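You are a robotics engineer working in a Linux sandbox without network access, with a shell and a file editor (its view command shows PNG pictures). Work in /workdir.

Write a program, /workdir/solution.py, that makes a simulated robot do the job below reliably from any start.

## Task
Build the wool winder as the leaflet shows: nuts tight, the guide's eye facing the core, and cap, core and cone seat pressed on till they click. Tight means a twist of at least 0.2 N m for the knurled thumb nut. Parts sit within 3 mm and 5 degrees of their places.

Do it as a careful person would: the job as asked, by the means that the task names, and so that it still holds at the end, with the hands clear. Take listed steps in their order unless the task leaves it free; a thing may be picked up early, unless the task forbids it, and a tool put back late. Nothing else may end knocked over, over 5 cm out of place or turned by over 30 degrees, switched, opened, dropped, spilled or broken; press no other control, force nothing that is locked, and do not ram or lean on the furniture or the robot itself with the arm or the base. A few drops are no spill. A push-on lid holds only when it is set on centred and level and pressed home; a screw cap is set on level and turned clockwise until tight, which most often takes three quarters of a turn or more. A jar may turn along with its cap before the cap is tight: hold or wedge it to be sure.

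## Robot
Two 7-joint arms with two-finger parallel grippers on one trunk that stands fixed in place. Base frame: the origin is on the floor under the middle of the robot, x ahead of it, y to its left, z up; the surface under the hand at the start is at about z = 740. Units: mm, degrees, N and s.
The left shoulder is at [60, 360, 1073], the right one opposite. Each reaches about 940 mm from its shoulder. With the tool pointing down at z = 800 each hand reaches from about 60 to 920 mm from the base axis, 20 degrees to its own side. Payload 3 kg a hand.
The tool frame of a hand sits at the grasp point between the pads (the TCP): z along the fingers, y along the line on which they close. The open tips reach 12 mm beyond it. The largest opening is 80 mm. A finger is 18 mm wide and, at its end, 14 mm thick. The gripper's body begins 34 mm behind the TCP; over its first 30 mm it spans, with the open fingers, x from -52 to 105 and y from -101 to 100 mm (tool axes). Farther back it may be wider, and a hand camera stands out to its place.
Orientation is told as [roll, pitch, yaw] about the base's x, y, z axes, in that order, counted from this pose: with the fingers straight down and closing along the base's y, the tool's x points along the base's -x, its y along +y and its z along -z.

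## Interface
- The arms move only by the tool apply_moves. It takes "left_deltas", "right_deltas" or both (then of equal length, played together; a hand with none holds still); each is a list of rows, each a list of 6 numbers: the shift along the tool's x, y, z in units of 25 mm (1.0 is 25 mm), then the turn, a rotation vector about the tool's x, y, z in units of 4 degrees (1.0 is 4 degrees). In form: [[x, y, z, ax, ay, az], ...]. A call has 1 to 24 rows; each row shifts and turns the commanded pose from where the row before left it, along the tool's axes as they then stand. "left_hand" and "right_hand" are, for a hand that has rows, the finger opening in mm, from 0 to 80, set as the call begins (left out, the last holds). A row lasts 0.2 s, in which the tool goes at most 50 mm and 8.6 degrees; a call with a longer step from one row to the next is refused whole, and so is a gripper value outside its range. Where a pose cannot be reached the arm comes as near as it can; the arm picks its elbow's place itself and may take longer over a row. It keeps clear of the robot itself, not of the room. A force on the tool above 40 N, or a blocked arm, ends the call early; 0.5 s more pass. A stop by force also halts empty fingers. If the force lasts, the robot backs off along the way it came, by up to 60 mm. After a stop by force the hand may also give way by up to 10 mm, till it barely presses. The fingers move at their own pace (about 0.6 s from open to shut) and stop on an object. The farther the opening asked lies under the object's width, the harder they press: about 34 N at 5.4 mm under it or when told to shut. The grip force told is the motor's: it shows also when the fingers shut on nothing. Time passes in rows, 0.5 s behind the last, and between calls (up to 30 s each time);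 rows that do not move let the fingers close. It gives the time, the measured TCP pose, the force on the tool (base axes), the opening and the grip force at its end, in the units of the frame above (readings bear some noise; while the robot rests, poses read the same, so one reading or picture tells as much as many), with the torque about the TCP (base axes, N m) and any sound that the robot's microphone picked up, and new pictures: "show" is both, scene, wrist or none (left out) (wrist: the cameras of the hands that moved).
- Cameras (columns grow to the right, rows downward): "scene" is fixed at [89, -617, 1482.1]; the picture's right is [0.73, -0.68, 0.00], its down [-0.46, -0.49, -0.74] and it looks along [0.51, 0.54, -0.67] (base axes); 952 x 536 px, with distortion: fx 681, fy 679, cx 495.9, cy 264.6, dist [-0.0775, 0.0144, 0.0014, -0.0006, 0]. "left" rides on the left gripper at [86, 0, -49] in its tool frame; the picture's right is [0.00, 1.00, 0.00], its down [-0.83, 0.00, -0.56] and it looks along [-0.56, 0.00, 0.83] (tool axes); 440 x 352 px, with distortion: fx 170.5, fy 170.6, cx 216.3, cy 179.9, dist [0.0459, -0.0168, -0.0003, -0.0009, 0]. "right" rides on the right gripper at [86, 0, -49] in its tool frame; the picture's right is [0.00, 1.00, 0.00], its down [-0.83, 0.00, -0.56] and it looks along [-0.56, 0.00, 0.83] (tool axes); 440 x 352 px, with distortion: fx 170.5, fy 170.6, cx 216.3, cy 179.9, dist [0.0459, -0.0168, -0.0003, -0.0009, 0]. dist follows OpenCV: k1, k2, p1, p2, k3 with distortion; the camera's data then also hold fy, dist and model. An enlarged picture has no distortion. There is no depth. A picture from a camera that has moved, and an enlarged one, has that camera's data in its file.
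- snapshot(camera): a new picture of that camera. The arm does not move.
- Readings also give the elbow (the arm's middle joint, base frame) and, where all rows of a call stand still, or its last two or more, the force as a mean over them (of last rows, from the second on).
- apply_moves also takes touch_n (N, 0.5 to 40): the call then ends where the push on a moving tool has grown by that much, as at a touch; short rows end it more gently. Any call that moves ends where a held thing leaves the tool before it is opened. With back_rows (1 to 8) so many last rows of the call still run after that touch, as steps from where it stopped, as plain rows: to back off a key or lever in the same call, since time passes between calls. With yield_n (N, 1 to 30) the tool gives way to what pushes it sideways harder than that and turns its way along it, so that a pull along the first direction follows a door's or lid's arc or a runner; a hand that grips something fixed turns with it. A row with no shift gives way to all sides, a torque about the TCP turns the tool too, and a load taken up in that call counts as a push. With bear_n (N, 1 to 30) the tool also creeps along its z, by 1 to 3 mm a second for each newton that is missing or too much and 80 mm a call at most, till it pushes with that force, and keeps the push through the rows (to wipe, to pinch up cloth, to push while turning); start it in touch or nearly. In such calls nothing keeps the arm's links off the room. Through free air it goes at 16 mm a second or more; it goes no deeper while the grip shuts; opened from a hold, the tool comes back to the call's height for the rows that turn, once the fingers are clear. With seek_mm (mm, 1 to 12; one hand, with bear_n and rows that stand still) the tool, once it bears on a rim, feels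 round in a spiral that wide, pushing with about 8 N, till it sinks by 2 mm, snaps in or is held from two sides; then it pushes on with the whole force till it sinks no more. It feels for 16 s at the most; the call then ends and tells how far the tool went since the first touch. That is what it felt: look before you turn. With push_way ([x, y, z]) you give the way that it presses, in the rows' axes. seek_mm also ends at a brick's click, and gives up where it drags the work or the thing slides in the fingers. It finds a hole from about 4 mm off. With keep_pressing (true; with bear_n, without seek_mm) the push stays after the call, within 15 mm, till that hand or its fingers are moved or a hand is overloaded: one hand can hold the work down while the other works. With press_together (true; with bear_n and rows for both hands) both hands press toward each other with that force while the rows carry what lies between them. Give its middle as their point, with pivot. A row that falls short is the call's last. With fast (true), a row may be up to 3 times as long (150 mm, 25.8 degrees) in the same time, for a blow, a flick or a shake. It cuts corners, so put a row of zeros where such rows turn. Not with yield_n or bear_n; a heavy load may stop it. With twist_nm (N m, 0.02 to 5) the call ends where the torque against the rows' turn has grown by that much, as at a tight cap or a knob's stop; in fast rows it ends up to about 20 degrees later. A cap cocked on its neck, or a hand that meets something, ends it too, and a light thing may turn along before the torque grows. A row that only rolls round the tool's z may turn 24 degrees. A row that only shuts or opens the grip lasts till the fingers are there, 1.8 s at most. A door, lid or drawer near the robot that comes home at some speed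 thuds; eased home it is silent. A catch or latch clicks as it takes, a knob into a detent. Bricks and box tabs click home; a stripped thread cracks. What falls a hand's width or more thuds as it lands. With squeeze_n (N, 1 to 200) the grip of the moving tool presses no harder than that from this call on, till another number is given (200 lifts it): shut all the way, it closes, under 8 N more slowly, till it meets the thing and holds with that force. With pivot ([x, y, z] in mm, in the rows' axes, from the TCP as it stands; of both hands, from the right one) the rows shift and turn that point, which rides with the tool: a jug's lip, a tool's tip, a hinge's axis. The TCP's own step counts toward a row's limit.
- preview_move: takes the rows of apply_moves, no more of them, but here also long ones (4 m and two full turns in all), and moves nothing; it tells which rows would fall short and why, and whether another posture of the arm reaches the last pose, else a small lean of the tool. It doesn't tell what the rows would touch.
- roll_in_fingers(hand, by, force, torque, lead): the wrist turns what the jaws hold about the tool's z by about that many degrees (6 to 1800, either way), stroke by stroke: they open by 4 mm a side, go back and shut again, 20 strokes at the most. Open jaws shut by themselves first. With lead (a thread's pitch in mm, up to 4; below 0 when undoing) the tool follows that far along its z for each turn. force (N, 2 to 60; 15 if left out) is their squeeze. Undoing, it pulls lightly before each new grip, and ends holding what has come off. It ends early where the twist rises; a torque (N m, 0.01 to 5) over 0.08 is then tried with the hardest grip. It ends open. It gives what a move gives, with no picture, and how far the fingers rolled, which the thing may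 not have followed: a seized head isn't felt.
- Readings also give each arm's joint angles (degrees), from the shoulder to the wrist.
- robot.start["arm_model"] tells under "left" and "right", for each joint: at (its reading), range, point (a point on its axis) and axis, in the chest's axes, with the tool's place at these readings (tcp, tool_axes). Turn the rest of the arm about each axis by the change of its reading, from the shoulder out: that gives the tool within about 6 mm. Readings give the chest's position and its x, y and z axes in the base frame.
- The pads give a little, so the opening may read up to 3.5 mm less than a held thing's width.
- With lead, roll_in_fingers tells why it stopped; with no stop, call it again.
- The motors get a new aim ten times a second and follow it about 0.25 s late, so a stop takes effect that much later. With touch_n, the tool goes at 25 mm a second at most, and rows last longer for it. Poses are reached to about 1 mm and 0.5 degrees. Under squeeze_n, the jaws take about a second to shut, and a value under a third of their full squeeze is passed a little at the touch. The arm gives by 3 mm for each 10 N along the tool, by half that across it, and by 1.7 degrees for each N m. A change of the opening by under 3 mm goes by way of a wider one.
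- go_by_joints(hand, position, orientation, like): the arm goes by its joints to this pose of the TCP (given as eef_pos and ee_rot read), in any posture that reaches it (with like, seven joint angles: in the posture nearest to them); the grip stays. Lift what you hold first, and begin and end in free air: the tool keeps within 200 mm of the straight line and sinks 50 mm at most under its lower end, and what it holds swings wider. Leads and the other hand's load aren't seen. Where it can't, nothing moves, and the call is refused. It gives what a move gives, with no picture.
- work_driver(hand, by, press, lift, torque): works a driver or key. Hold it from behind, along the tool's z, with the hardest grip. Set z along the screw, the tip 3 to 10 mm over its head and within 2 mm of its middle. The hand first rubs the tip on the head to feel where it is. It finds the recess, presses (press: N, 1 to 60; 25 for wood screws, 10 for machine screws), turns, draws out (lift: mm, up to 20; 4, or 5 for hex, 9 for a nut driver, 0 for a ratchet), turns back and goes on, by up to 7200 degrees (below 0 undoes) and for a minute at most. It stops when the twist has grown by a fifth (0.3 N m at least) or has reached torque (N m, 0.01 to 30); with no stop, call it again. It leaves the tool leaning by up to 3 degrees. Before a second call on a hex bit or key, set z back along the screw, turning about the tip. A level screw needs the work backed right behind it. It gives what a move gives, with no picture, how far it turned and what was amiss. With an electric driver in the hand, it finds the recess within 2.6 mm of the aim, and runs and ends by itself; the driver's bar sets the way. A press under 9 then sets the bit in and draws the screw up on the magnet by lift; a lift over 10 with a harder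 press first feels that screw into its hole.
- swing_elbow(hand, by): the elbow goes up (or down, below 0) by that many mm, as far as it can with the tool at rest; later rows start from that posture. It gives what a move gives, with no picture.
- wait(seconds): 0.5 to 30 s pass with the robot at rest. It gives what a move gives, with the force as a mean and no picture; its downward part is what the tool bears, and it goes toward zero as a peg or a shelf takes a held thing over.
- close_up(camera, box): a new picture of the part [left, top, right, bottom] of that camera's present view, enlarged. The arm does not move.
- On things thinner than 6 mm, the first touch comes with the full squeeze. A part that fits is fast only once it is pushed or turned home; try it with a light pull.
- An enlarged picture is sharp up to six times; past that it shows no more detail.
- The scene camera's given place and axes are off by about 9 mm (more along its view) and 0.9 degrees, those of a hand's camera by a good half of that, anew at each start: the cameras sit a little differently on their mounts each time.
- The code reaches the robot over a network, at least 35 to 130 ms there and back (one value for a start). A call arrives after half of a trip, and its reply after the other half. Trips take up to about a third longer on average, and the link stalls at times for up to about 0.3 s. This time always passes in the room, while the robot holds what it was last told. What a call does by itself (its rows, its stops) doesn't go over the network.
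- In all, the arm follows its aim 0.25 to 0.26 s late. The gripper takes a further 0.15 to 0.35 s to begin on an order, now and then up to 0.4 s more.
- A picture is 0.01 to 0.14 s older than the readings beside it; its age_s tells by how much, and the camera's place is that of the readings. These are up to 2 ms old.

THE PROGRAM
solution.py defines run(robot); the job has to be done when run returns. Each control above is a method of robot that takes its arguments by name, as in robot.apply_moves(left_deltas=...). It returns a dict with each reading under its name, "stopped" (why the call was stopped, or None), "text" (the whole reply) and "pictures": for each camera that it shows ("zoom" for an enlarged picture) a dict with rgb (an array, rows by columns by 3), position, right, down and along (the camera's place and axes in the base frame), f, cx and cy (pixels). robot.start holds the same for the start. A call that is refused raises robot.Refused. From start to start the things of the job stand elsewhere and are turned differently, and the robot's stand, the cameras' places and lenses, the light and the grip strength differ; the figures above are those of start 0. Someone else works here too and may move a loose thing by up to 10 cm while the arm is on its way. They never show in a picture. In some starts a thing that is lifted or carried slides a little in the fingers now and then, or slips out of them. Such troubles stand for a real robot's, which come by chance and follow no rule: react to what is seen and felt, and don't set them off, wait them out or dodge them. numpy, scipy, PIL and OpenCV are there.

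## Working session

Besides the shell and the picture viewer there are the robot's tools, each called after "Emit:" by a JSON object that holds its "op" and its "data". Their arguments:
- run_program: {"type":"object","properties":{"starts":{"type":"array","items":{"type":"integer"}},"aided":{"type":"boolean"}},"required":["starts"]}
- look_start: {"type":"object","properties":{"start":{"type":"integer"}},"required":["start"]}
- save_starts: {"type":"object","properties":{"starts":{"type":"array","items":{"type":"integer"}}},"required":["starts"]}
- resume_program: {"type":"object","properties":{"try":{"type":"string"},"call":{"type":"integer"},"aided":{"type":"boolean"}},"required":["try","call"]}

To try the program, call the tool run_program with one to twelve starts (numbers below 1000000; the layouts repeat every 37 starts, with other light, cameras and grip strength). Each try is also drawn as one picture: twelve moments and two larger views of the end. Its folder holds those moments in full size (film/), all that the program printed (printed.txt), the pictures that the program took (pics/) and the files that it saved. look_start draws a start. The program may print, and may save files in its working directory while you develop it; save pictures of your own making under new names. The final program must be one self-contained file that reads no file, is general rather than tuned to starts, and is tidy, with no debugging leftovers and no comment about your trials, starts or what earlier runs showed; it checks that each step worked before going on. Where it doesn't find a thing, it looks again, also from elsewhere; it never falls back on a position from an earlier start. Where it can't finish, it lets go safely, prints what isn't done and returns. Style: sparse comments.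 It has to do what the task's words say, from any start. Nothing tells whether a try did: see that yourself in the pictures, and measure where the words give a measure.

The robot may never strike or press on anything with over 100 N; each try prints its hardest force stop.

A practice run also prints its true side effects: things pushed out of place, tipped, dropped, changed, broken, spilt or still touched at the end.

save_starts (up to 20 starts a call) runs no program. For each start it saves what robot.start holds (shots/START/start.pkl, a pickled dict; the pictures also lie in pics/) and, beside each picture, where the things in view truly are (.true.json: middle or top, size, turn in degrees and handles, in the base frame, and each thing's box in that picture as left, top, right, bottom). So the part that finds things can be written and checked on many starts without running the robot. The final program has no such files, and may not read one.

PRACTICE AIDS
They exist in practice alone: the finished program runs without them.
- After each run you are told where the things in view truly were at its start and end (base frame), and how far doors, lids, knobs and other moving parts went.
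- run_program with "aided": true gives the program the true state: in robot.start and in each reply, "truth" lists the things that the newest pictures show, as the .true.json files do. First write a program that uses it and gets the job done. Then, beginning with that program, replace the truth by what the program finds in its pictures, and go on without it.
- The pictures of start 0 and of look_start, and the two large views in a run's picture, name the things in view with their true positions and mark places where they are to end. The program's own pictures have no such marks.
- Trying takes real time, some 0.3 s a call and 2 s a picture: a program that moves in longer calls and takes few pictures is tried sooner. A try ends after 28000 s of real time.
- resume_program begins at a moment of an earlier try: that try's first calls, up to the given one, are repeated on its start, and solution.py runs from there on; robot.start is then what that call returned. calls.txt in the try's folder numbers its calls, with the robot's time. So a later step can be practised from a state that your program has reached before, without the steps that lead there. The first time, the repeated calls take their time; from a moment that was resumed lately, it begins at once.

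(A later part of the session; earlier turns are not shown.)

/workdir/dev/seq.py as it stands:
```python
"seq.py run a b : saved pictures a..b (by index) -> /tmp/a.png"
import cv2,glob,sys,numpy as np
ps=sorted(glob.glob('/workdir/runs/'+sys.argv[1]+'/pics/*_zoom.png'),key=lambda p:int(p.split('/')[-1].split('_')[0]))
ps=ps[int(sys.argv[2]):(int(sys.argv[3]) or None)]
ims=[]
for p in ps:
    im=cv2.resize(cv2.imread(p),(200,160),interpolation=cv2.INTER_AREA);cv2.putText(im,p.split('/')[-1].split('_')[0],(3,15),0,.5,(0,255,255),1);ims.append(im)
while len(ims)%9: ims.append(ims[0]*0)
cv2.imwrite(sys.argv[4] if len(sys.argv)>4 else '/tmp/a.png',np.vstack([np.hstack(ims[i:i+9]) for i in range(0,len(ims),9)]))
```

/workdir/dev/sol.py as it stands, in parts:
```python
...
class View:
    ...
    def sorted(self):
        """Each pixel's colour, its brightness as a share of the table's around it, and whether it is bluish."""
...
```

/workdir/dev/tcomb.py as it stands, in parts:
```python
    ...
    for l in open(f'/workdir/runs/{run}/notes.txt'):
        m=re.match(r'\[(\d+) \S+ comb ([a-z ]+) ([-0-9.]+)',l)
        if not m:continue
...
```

View /tmp/e1.png

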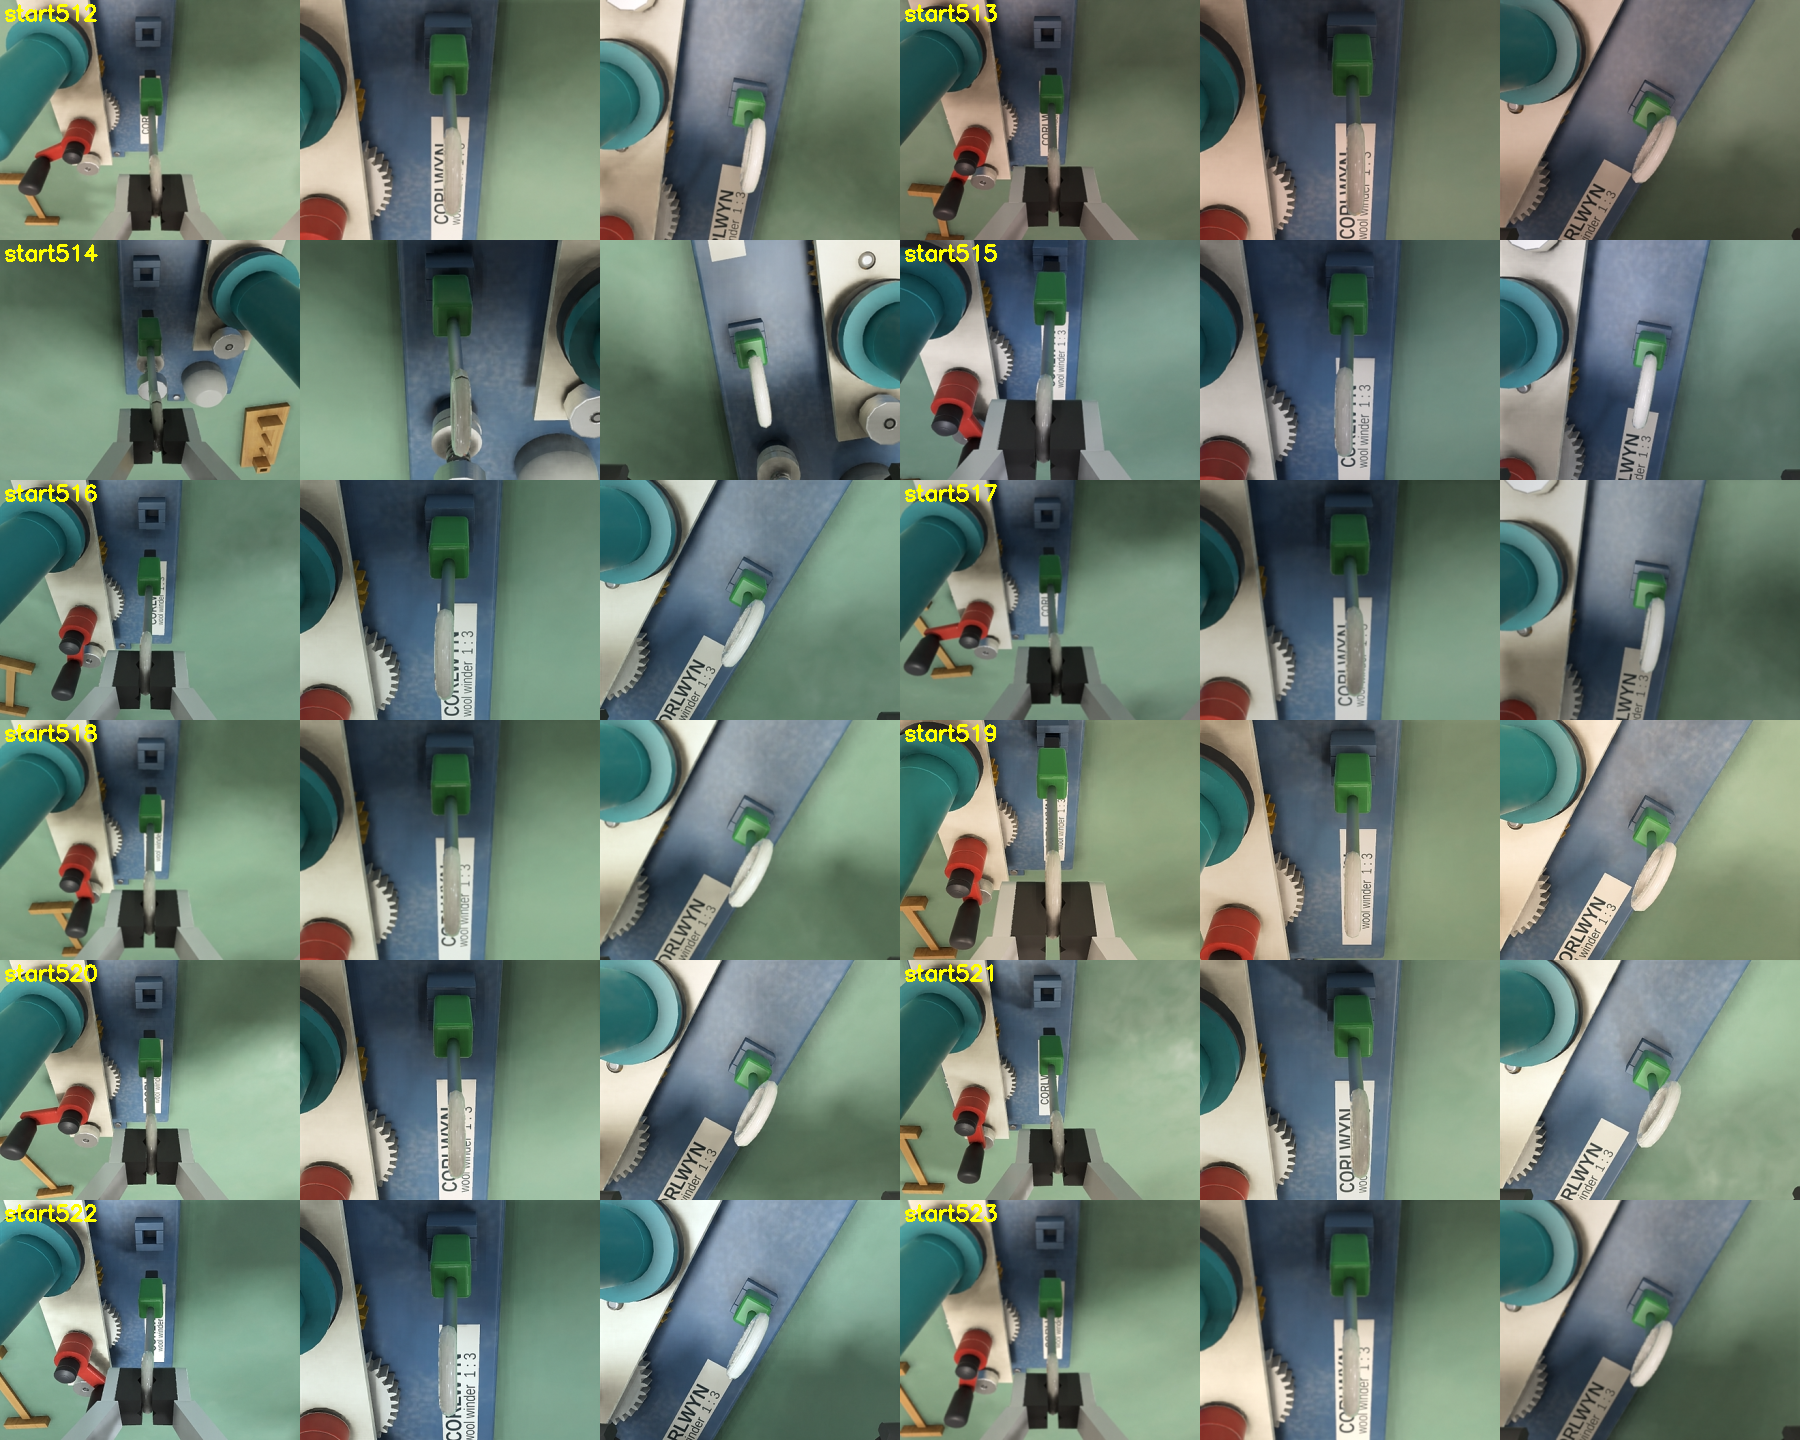

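View /tmp/e2.png

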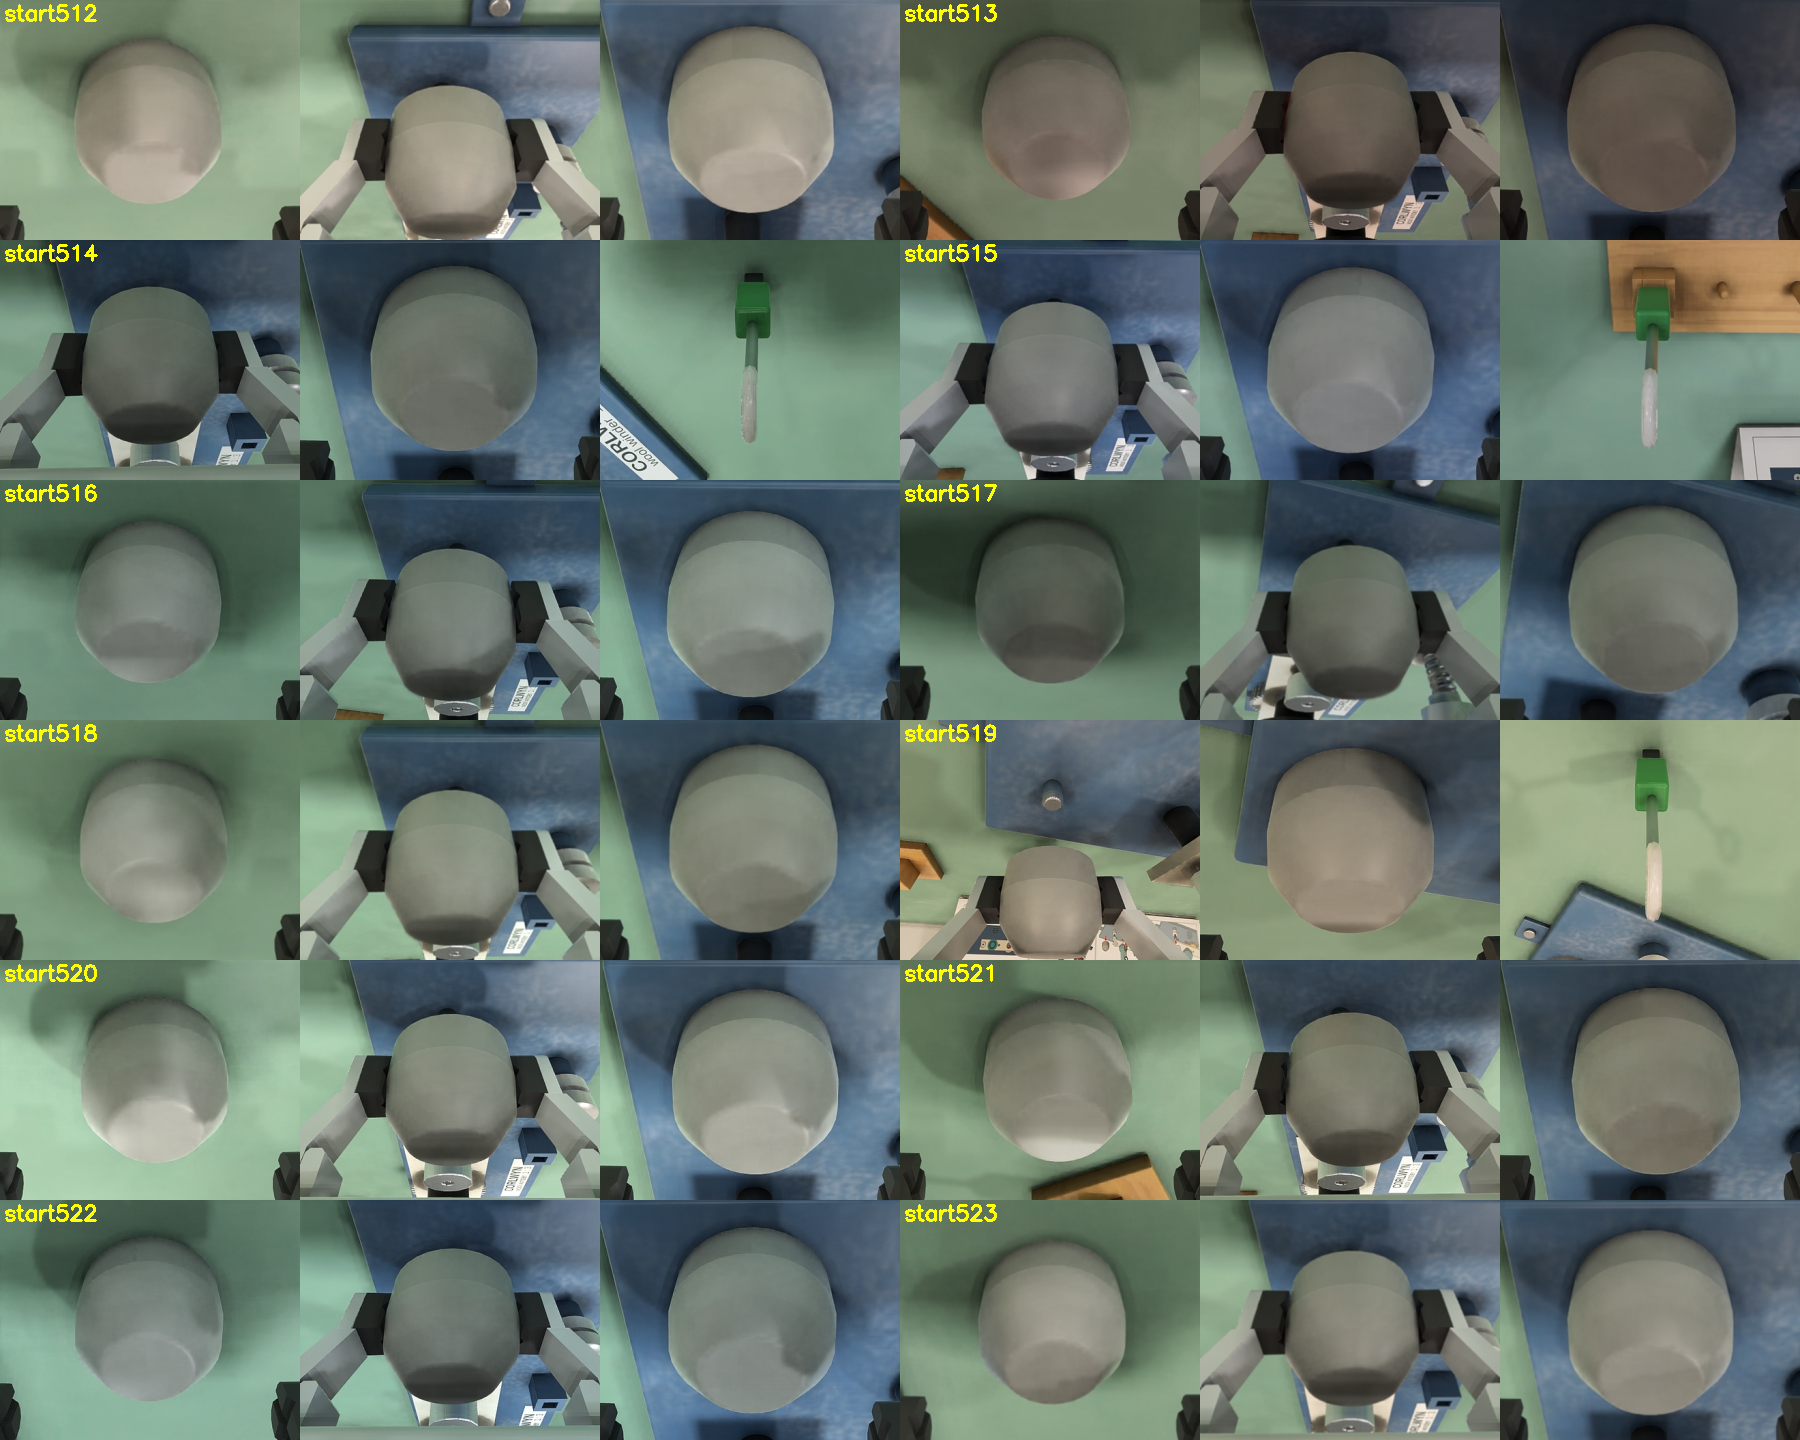

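```bash
cd /workdir/runs; head -20 040_start514/calls.txt | cut -c1-260; echo; for d in 040_*; do echo $d $(wc -l < $d/calls.txt) click=$(grep -ci click $d/calls.txt) thud=$(grep -ci thud $d/calls.txt) force=$(grep -ci "force" $d/calls.txt); done; cat 040_*/calls.txt | sed -E 's/[-0-9.]+/N/g' | sort | uniq -c | sort -rn | head -40 | cut -c1-240
```

```text
1 1.7 s apply_moves
2 1.8 s close_up
3 1.8 s close_up
4 3.0 s apply_moves
5 3.1 s close_up
6 3.1 s close_up
7 6.0 s apply_moves
8 7.6 s apply_moves
9 7.6 s close_up
10 7.7 s close_up
11 9.0 s apply_moves
12 9.1 s close_up
13 9.1 s close_up
14 11.2 s apply_moves
15 15.7 s apply_moves
16 15.8 s close_up
17 18.4 s apply_moves
18 18.4 s close_up
19 21.1 s apply_moves
20 21.1 s close_up

040_start512 538 click=0 thud=0 force=0
040_start513 578 click=0 thud=0 force=0
040_start514 731 click=0 thud=0 force=0
040_start515 559 click=0 thud=0 force=0
040_start516 575 click=0 thud=0 force=0
040_start517 540 click=0 thud=0 force=0
040_start518 655 click=0 thud=0 force=0
040_start519 582 click=0 thud=0 force=0
040_start520 554 click=0 thud=0 force=0
040_start521 560 click=0 thud=0 force=0
040_start522 585 click=0 thud=0 force=0
040_start523 563 click=0 thud=0 force=0
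   5863 N N s apply_moves
   1036 N N s close_up
     78 N N s preview_move
     38 N N s roll_in_fingers
      5 N N s go_by_joints
```

View /workdir/runs/040_start514/film.png

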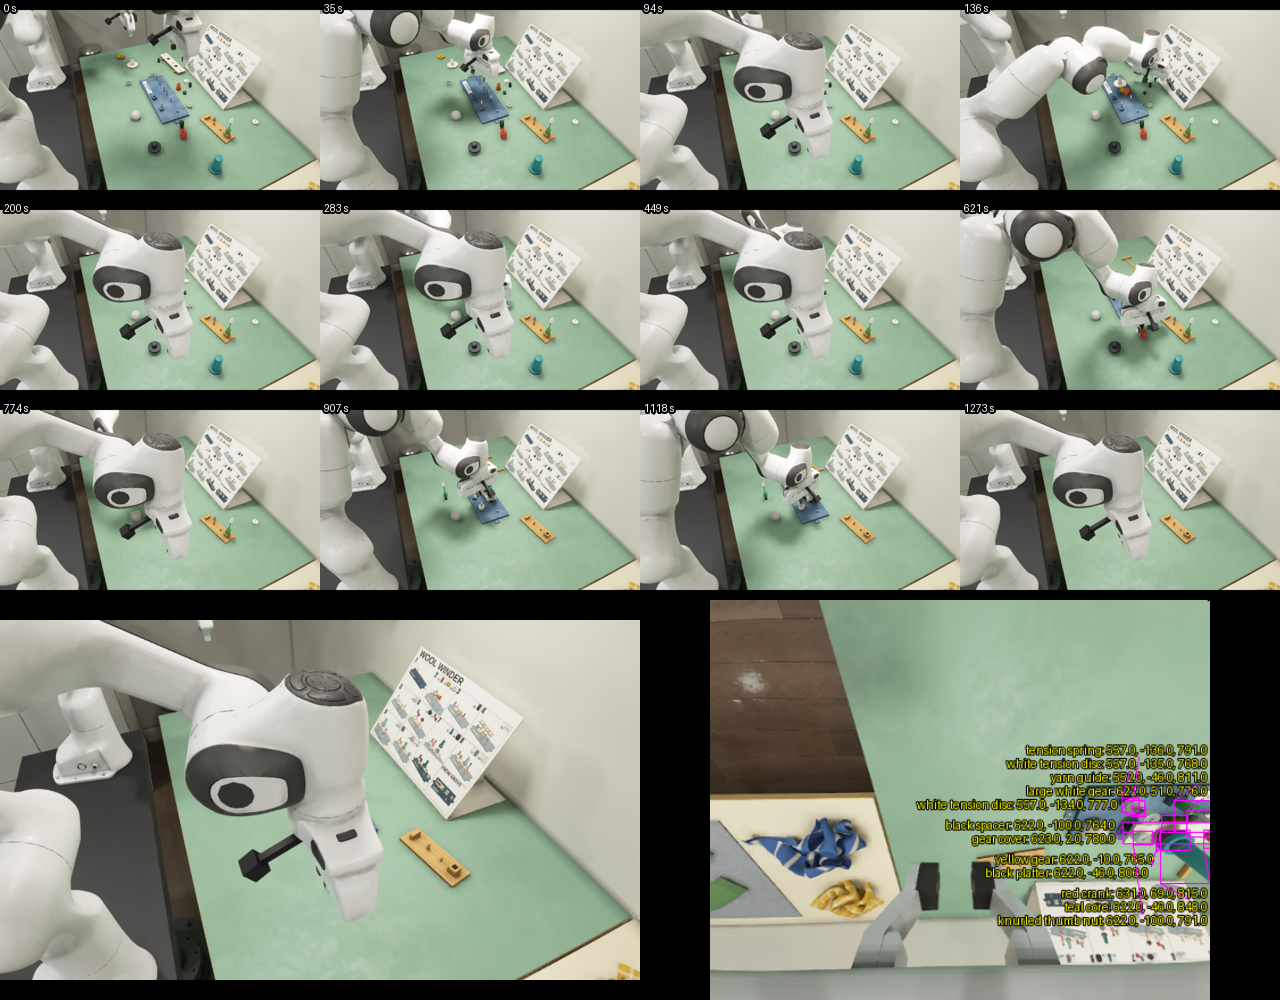

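```bash
cd /workdir/dev; export OMP_NUM_THREADS=1; for s in 514 517 518; do ls ../runs/040_start$s/pics/*_zoom.png | wc -l; done; python seq.py 040_start514 8 0 /tmp/s514.png; python seq.py 040_start517 8 0 /tmp/s517.png; python seq.py 040_start518 8 0 /tmp/s518.png; python -c "
import cv2
for s in (514,517,518): print(cv2.imread(f'/tmp/s{s}.png').shape)"
```

```text
125
75
109
(2080, 1800, 3)
(1280, 1800, 3)
(1920, 1800, 3)
```

View /tmp/s514.png

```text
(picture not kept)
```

View /tmp/s517.png

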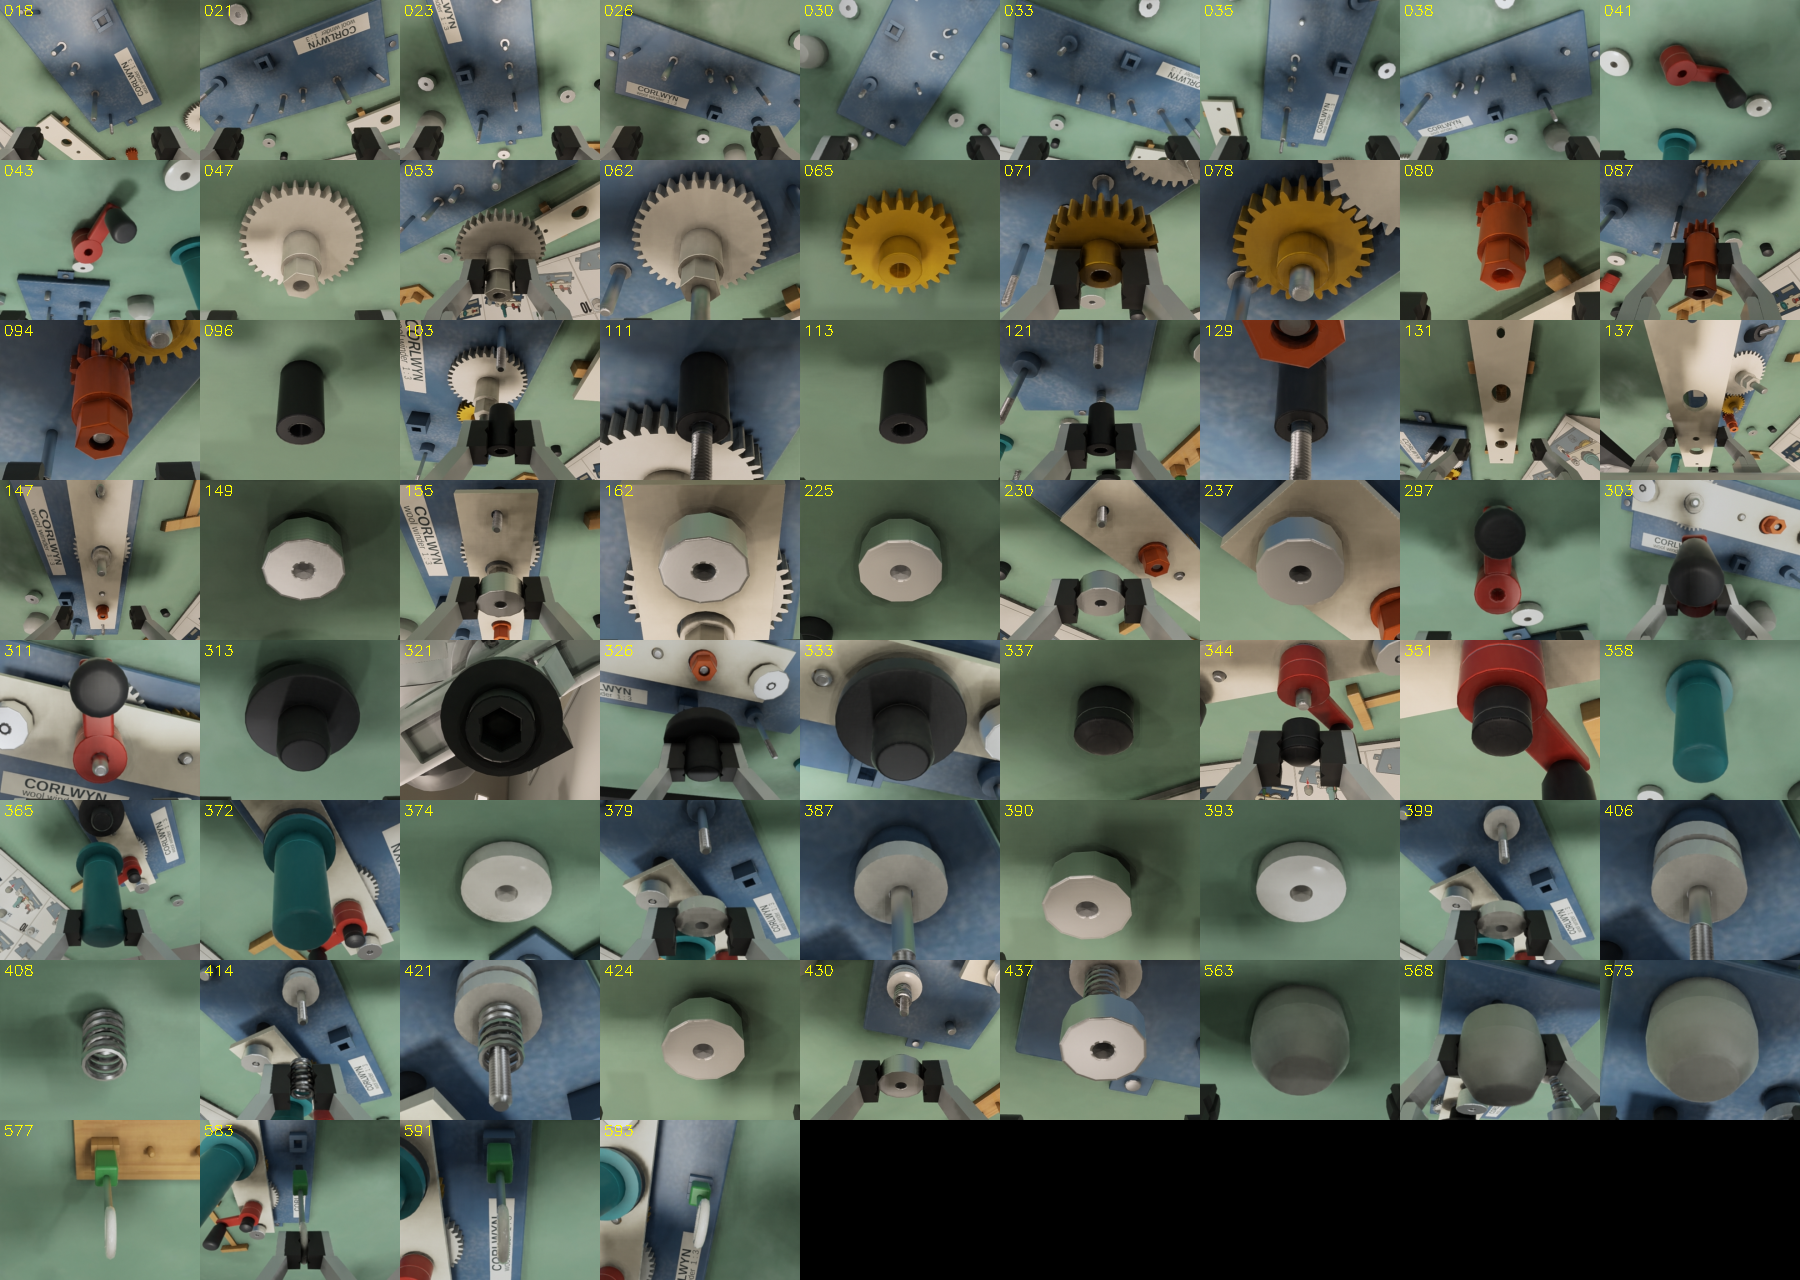

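View /tmp/s518.png

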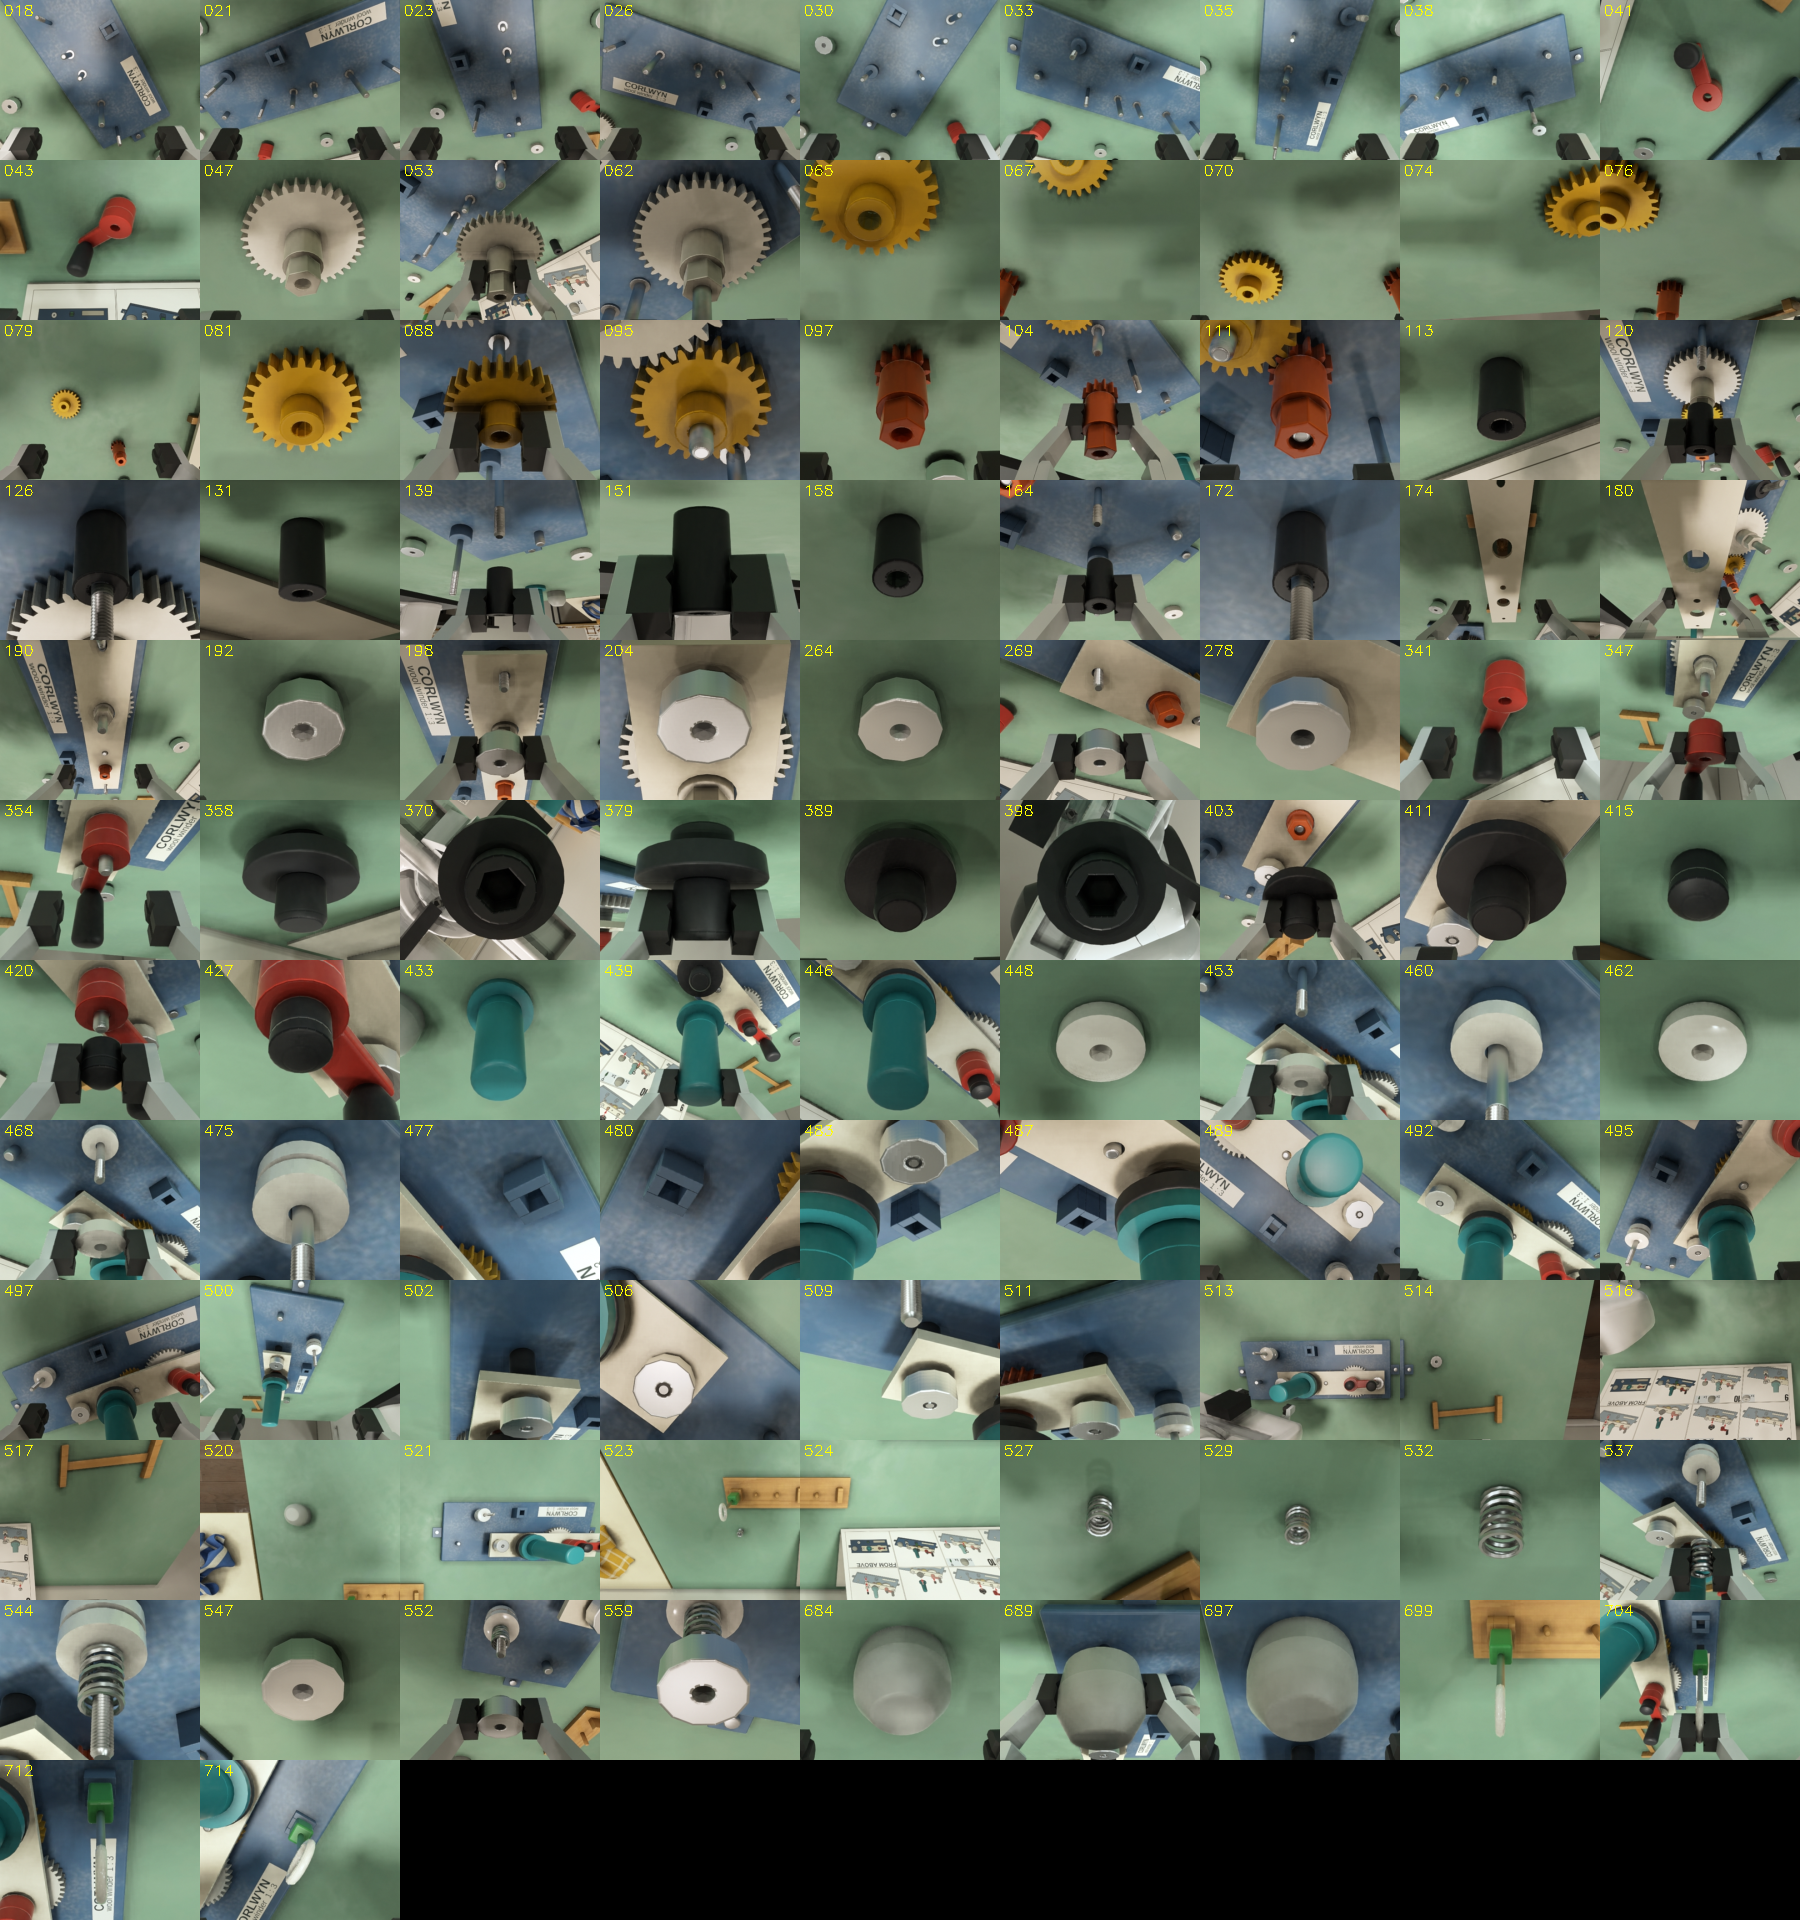

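```bash
cd /workdir/dev; export OMP_NUM_THREADS=1; cat > /tmp/multi.py <<'E'
import cv2,glob,sys,numpy as np
out=[]
for s in sys.argv[2:]:
    ps=sorted(glob.glob(f'/workdir/runs/040_start{s}/pics/*_zoom.png'),key=lambda p:int(p.split('/')[-1].split('_')[0]))[18:]
    ims=[]
    for p in ps:
        im=cv2.resize(cv2.imread(p),(138,110),interpolation=cv2.INTER_AREA);cv2.putText(im,p.split('/')[-1].split('_')[0],(3,12),0,.4,(0,255,255),1);ims.append(im)
    cv2.putText(ims[0],s,(20,70),0,1.2,(0,0,255),3)
    while len(ims)%13: ims.append(ims[0]*0)
    out+= [np.hstack(ims[i:i+13]) for i in range(0,len(ims),13)]
cv2.imwrite(sys.argv[1],np.vstack(out))
E
python /tmp/multi.py /tmp/m1.png 512 513 515; python /tmp/multi.py /tmp/m2.png 516 519 520; python /tmp/multi.py /tmp/m3.png 521 522 523
```

```text
(no output)
```

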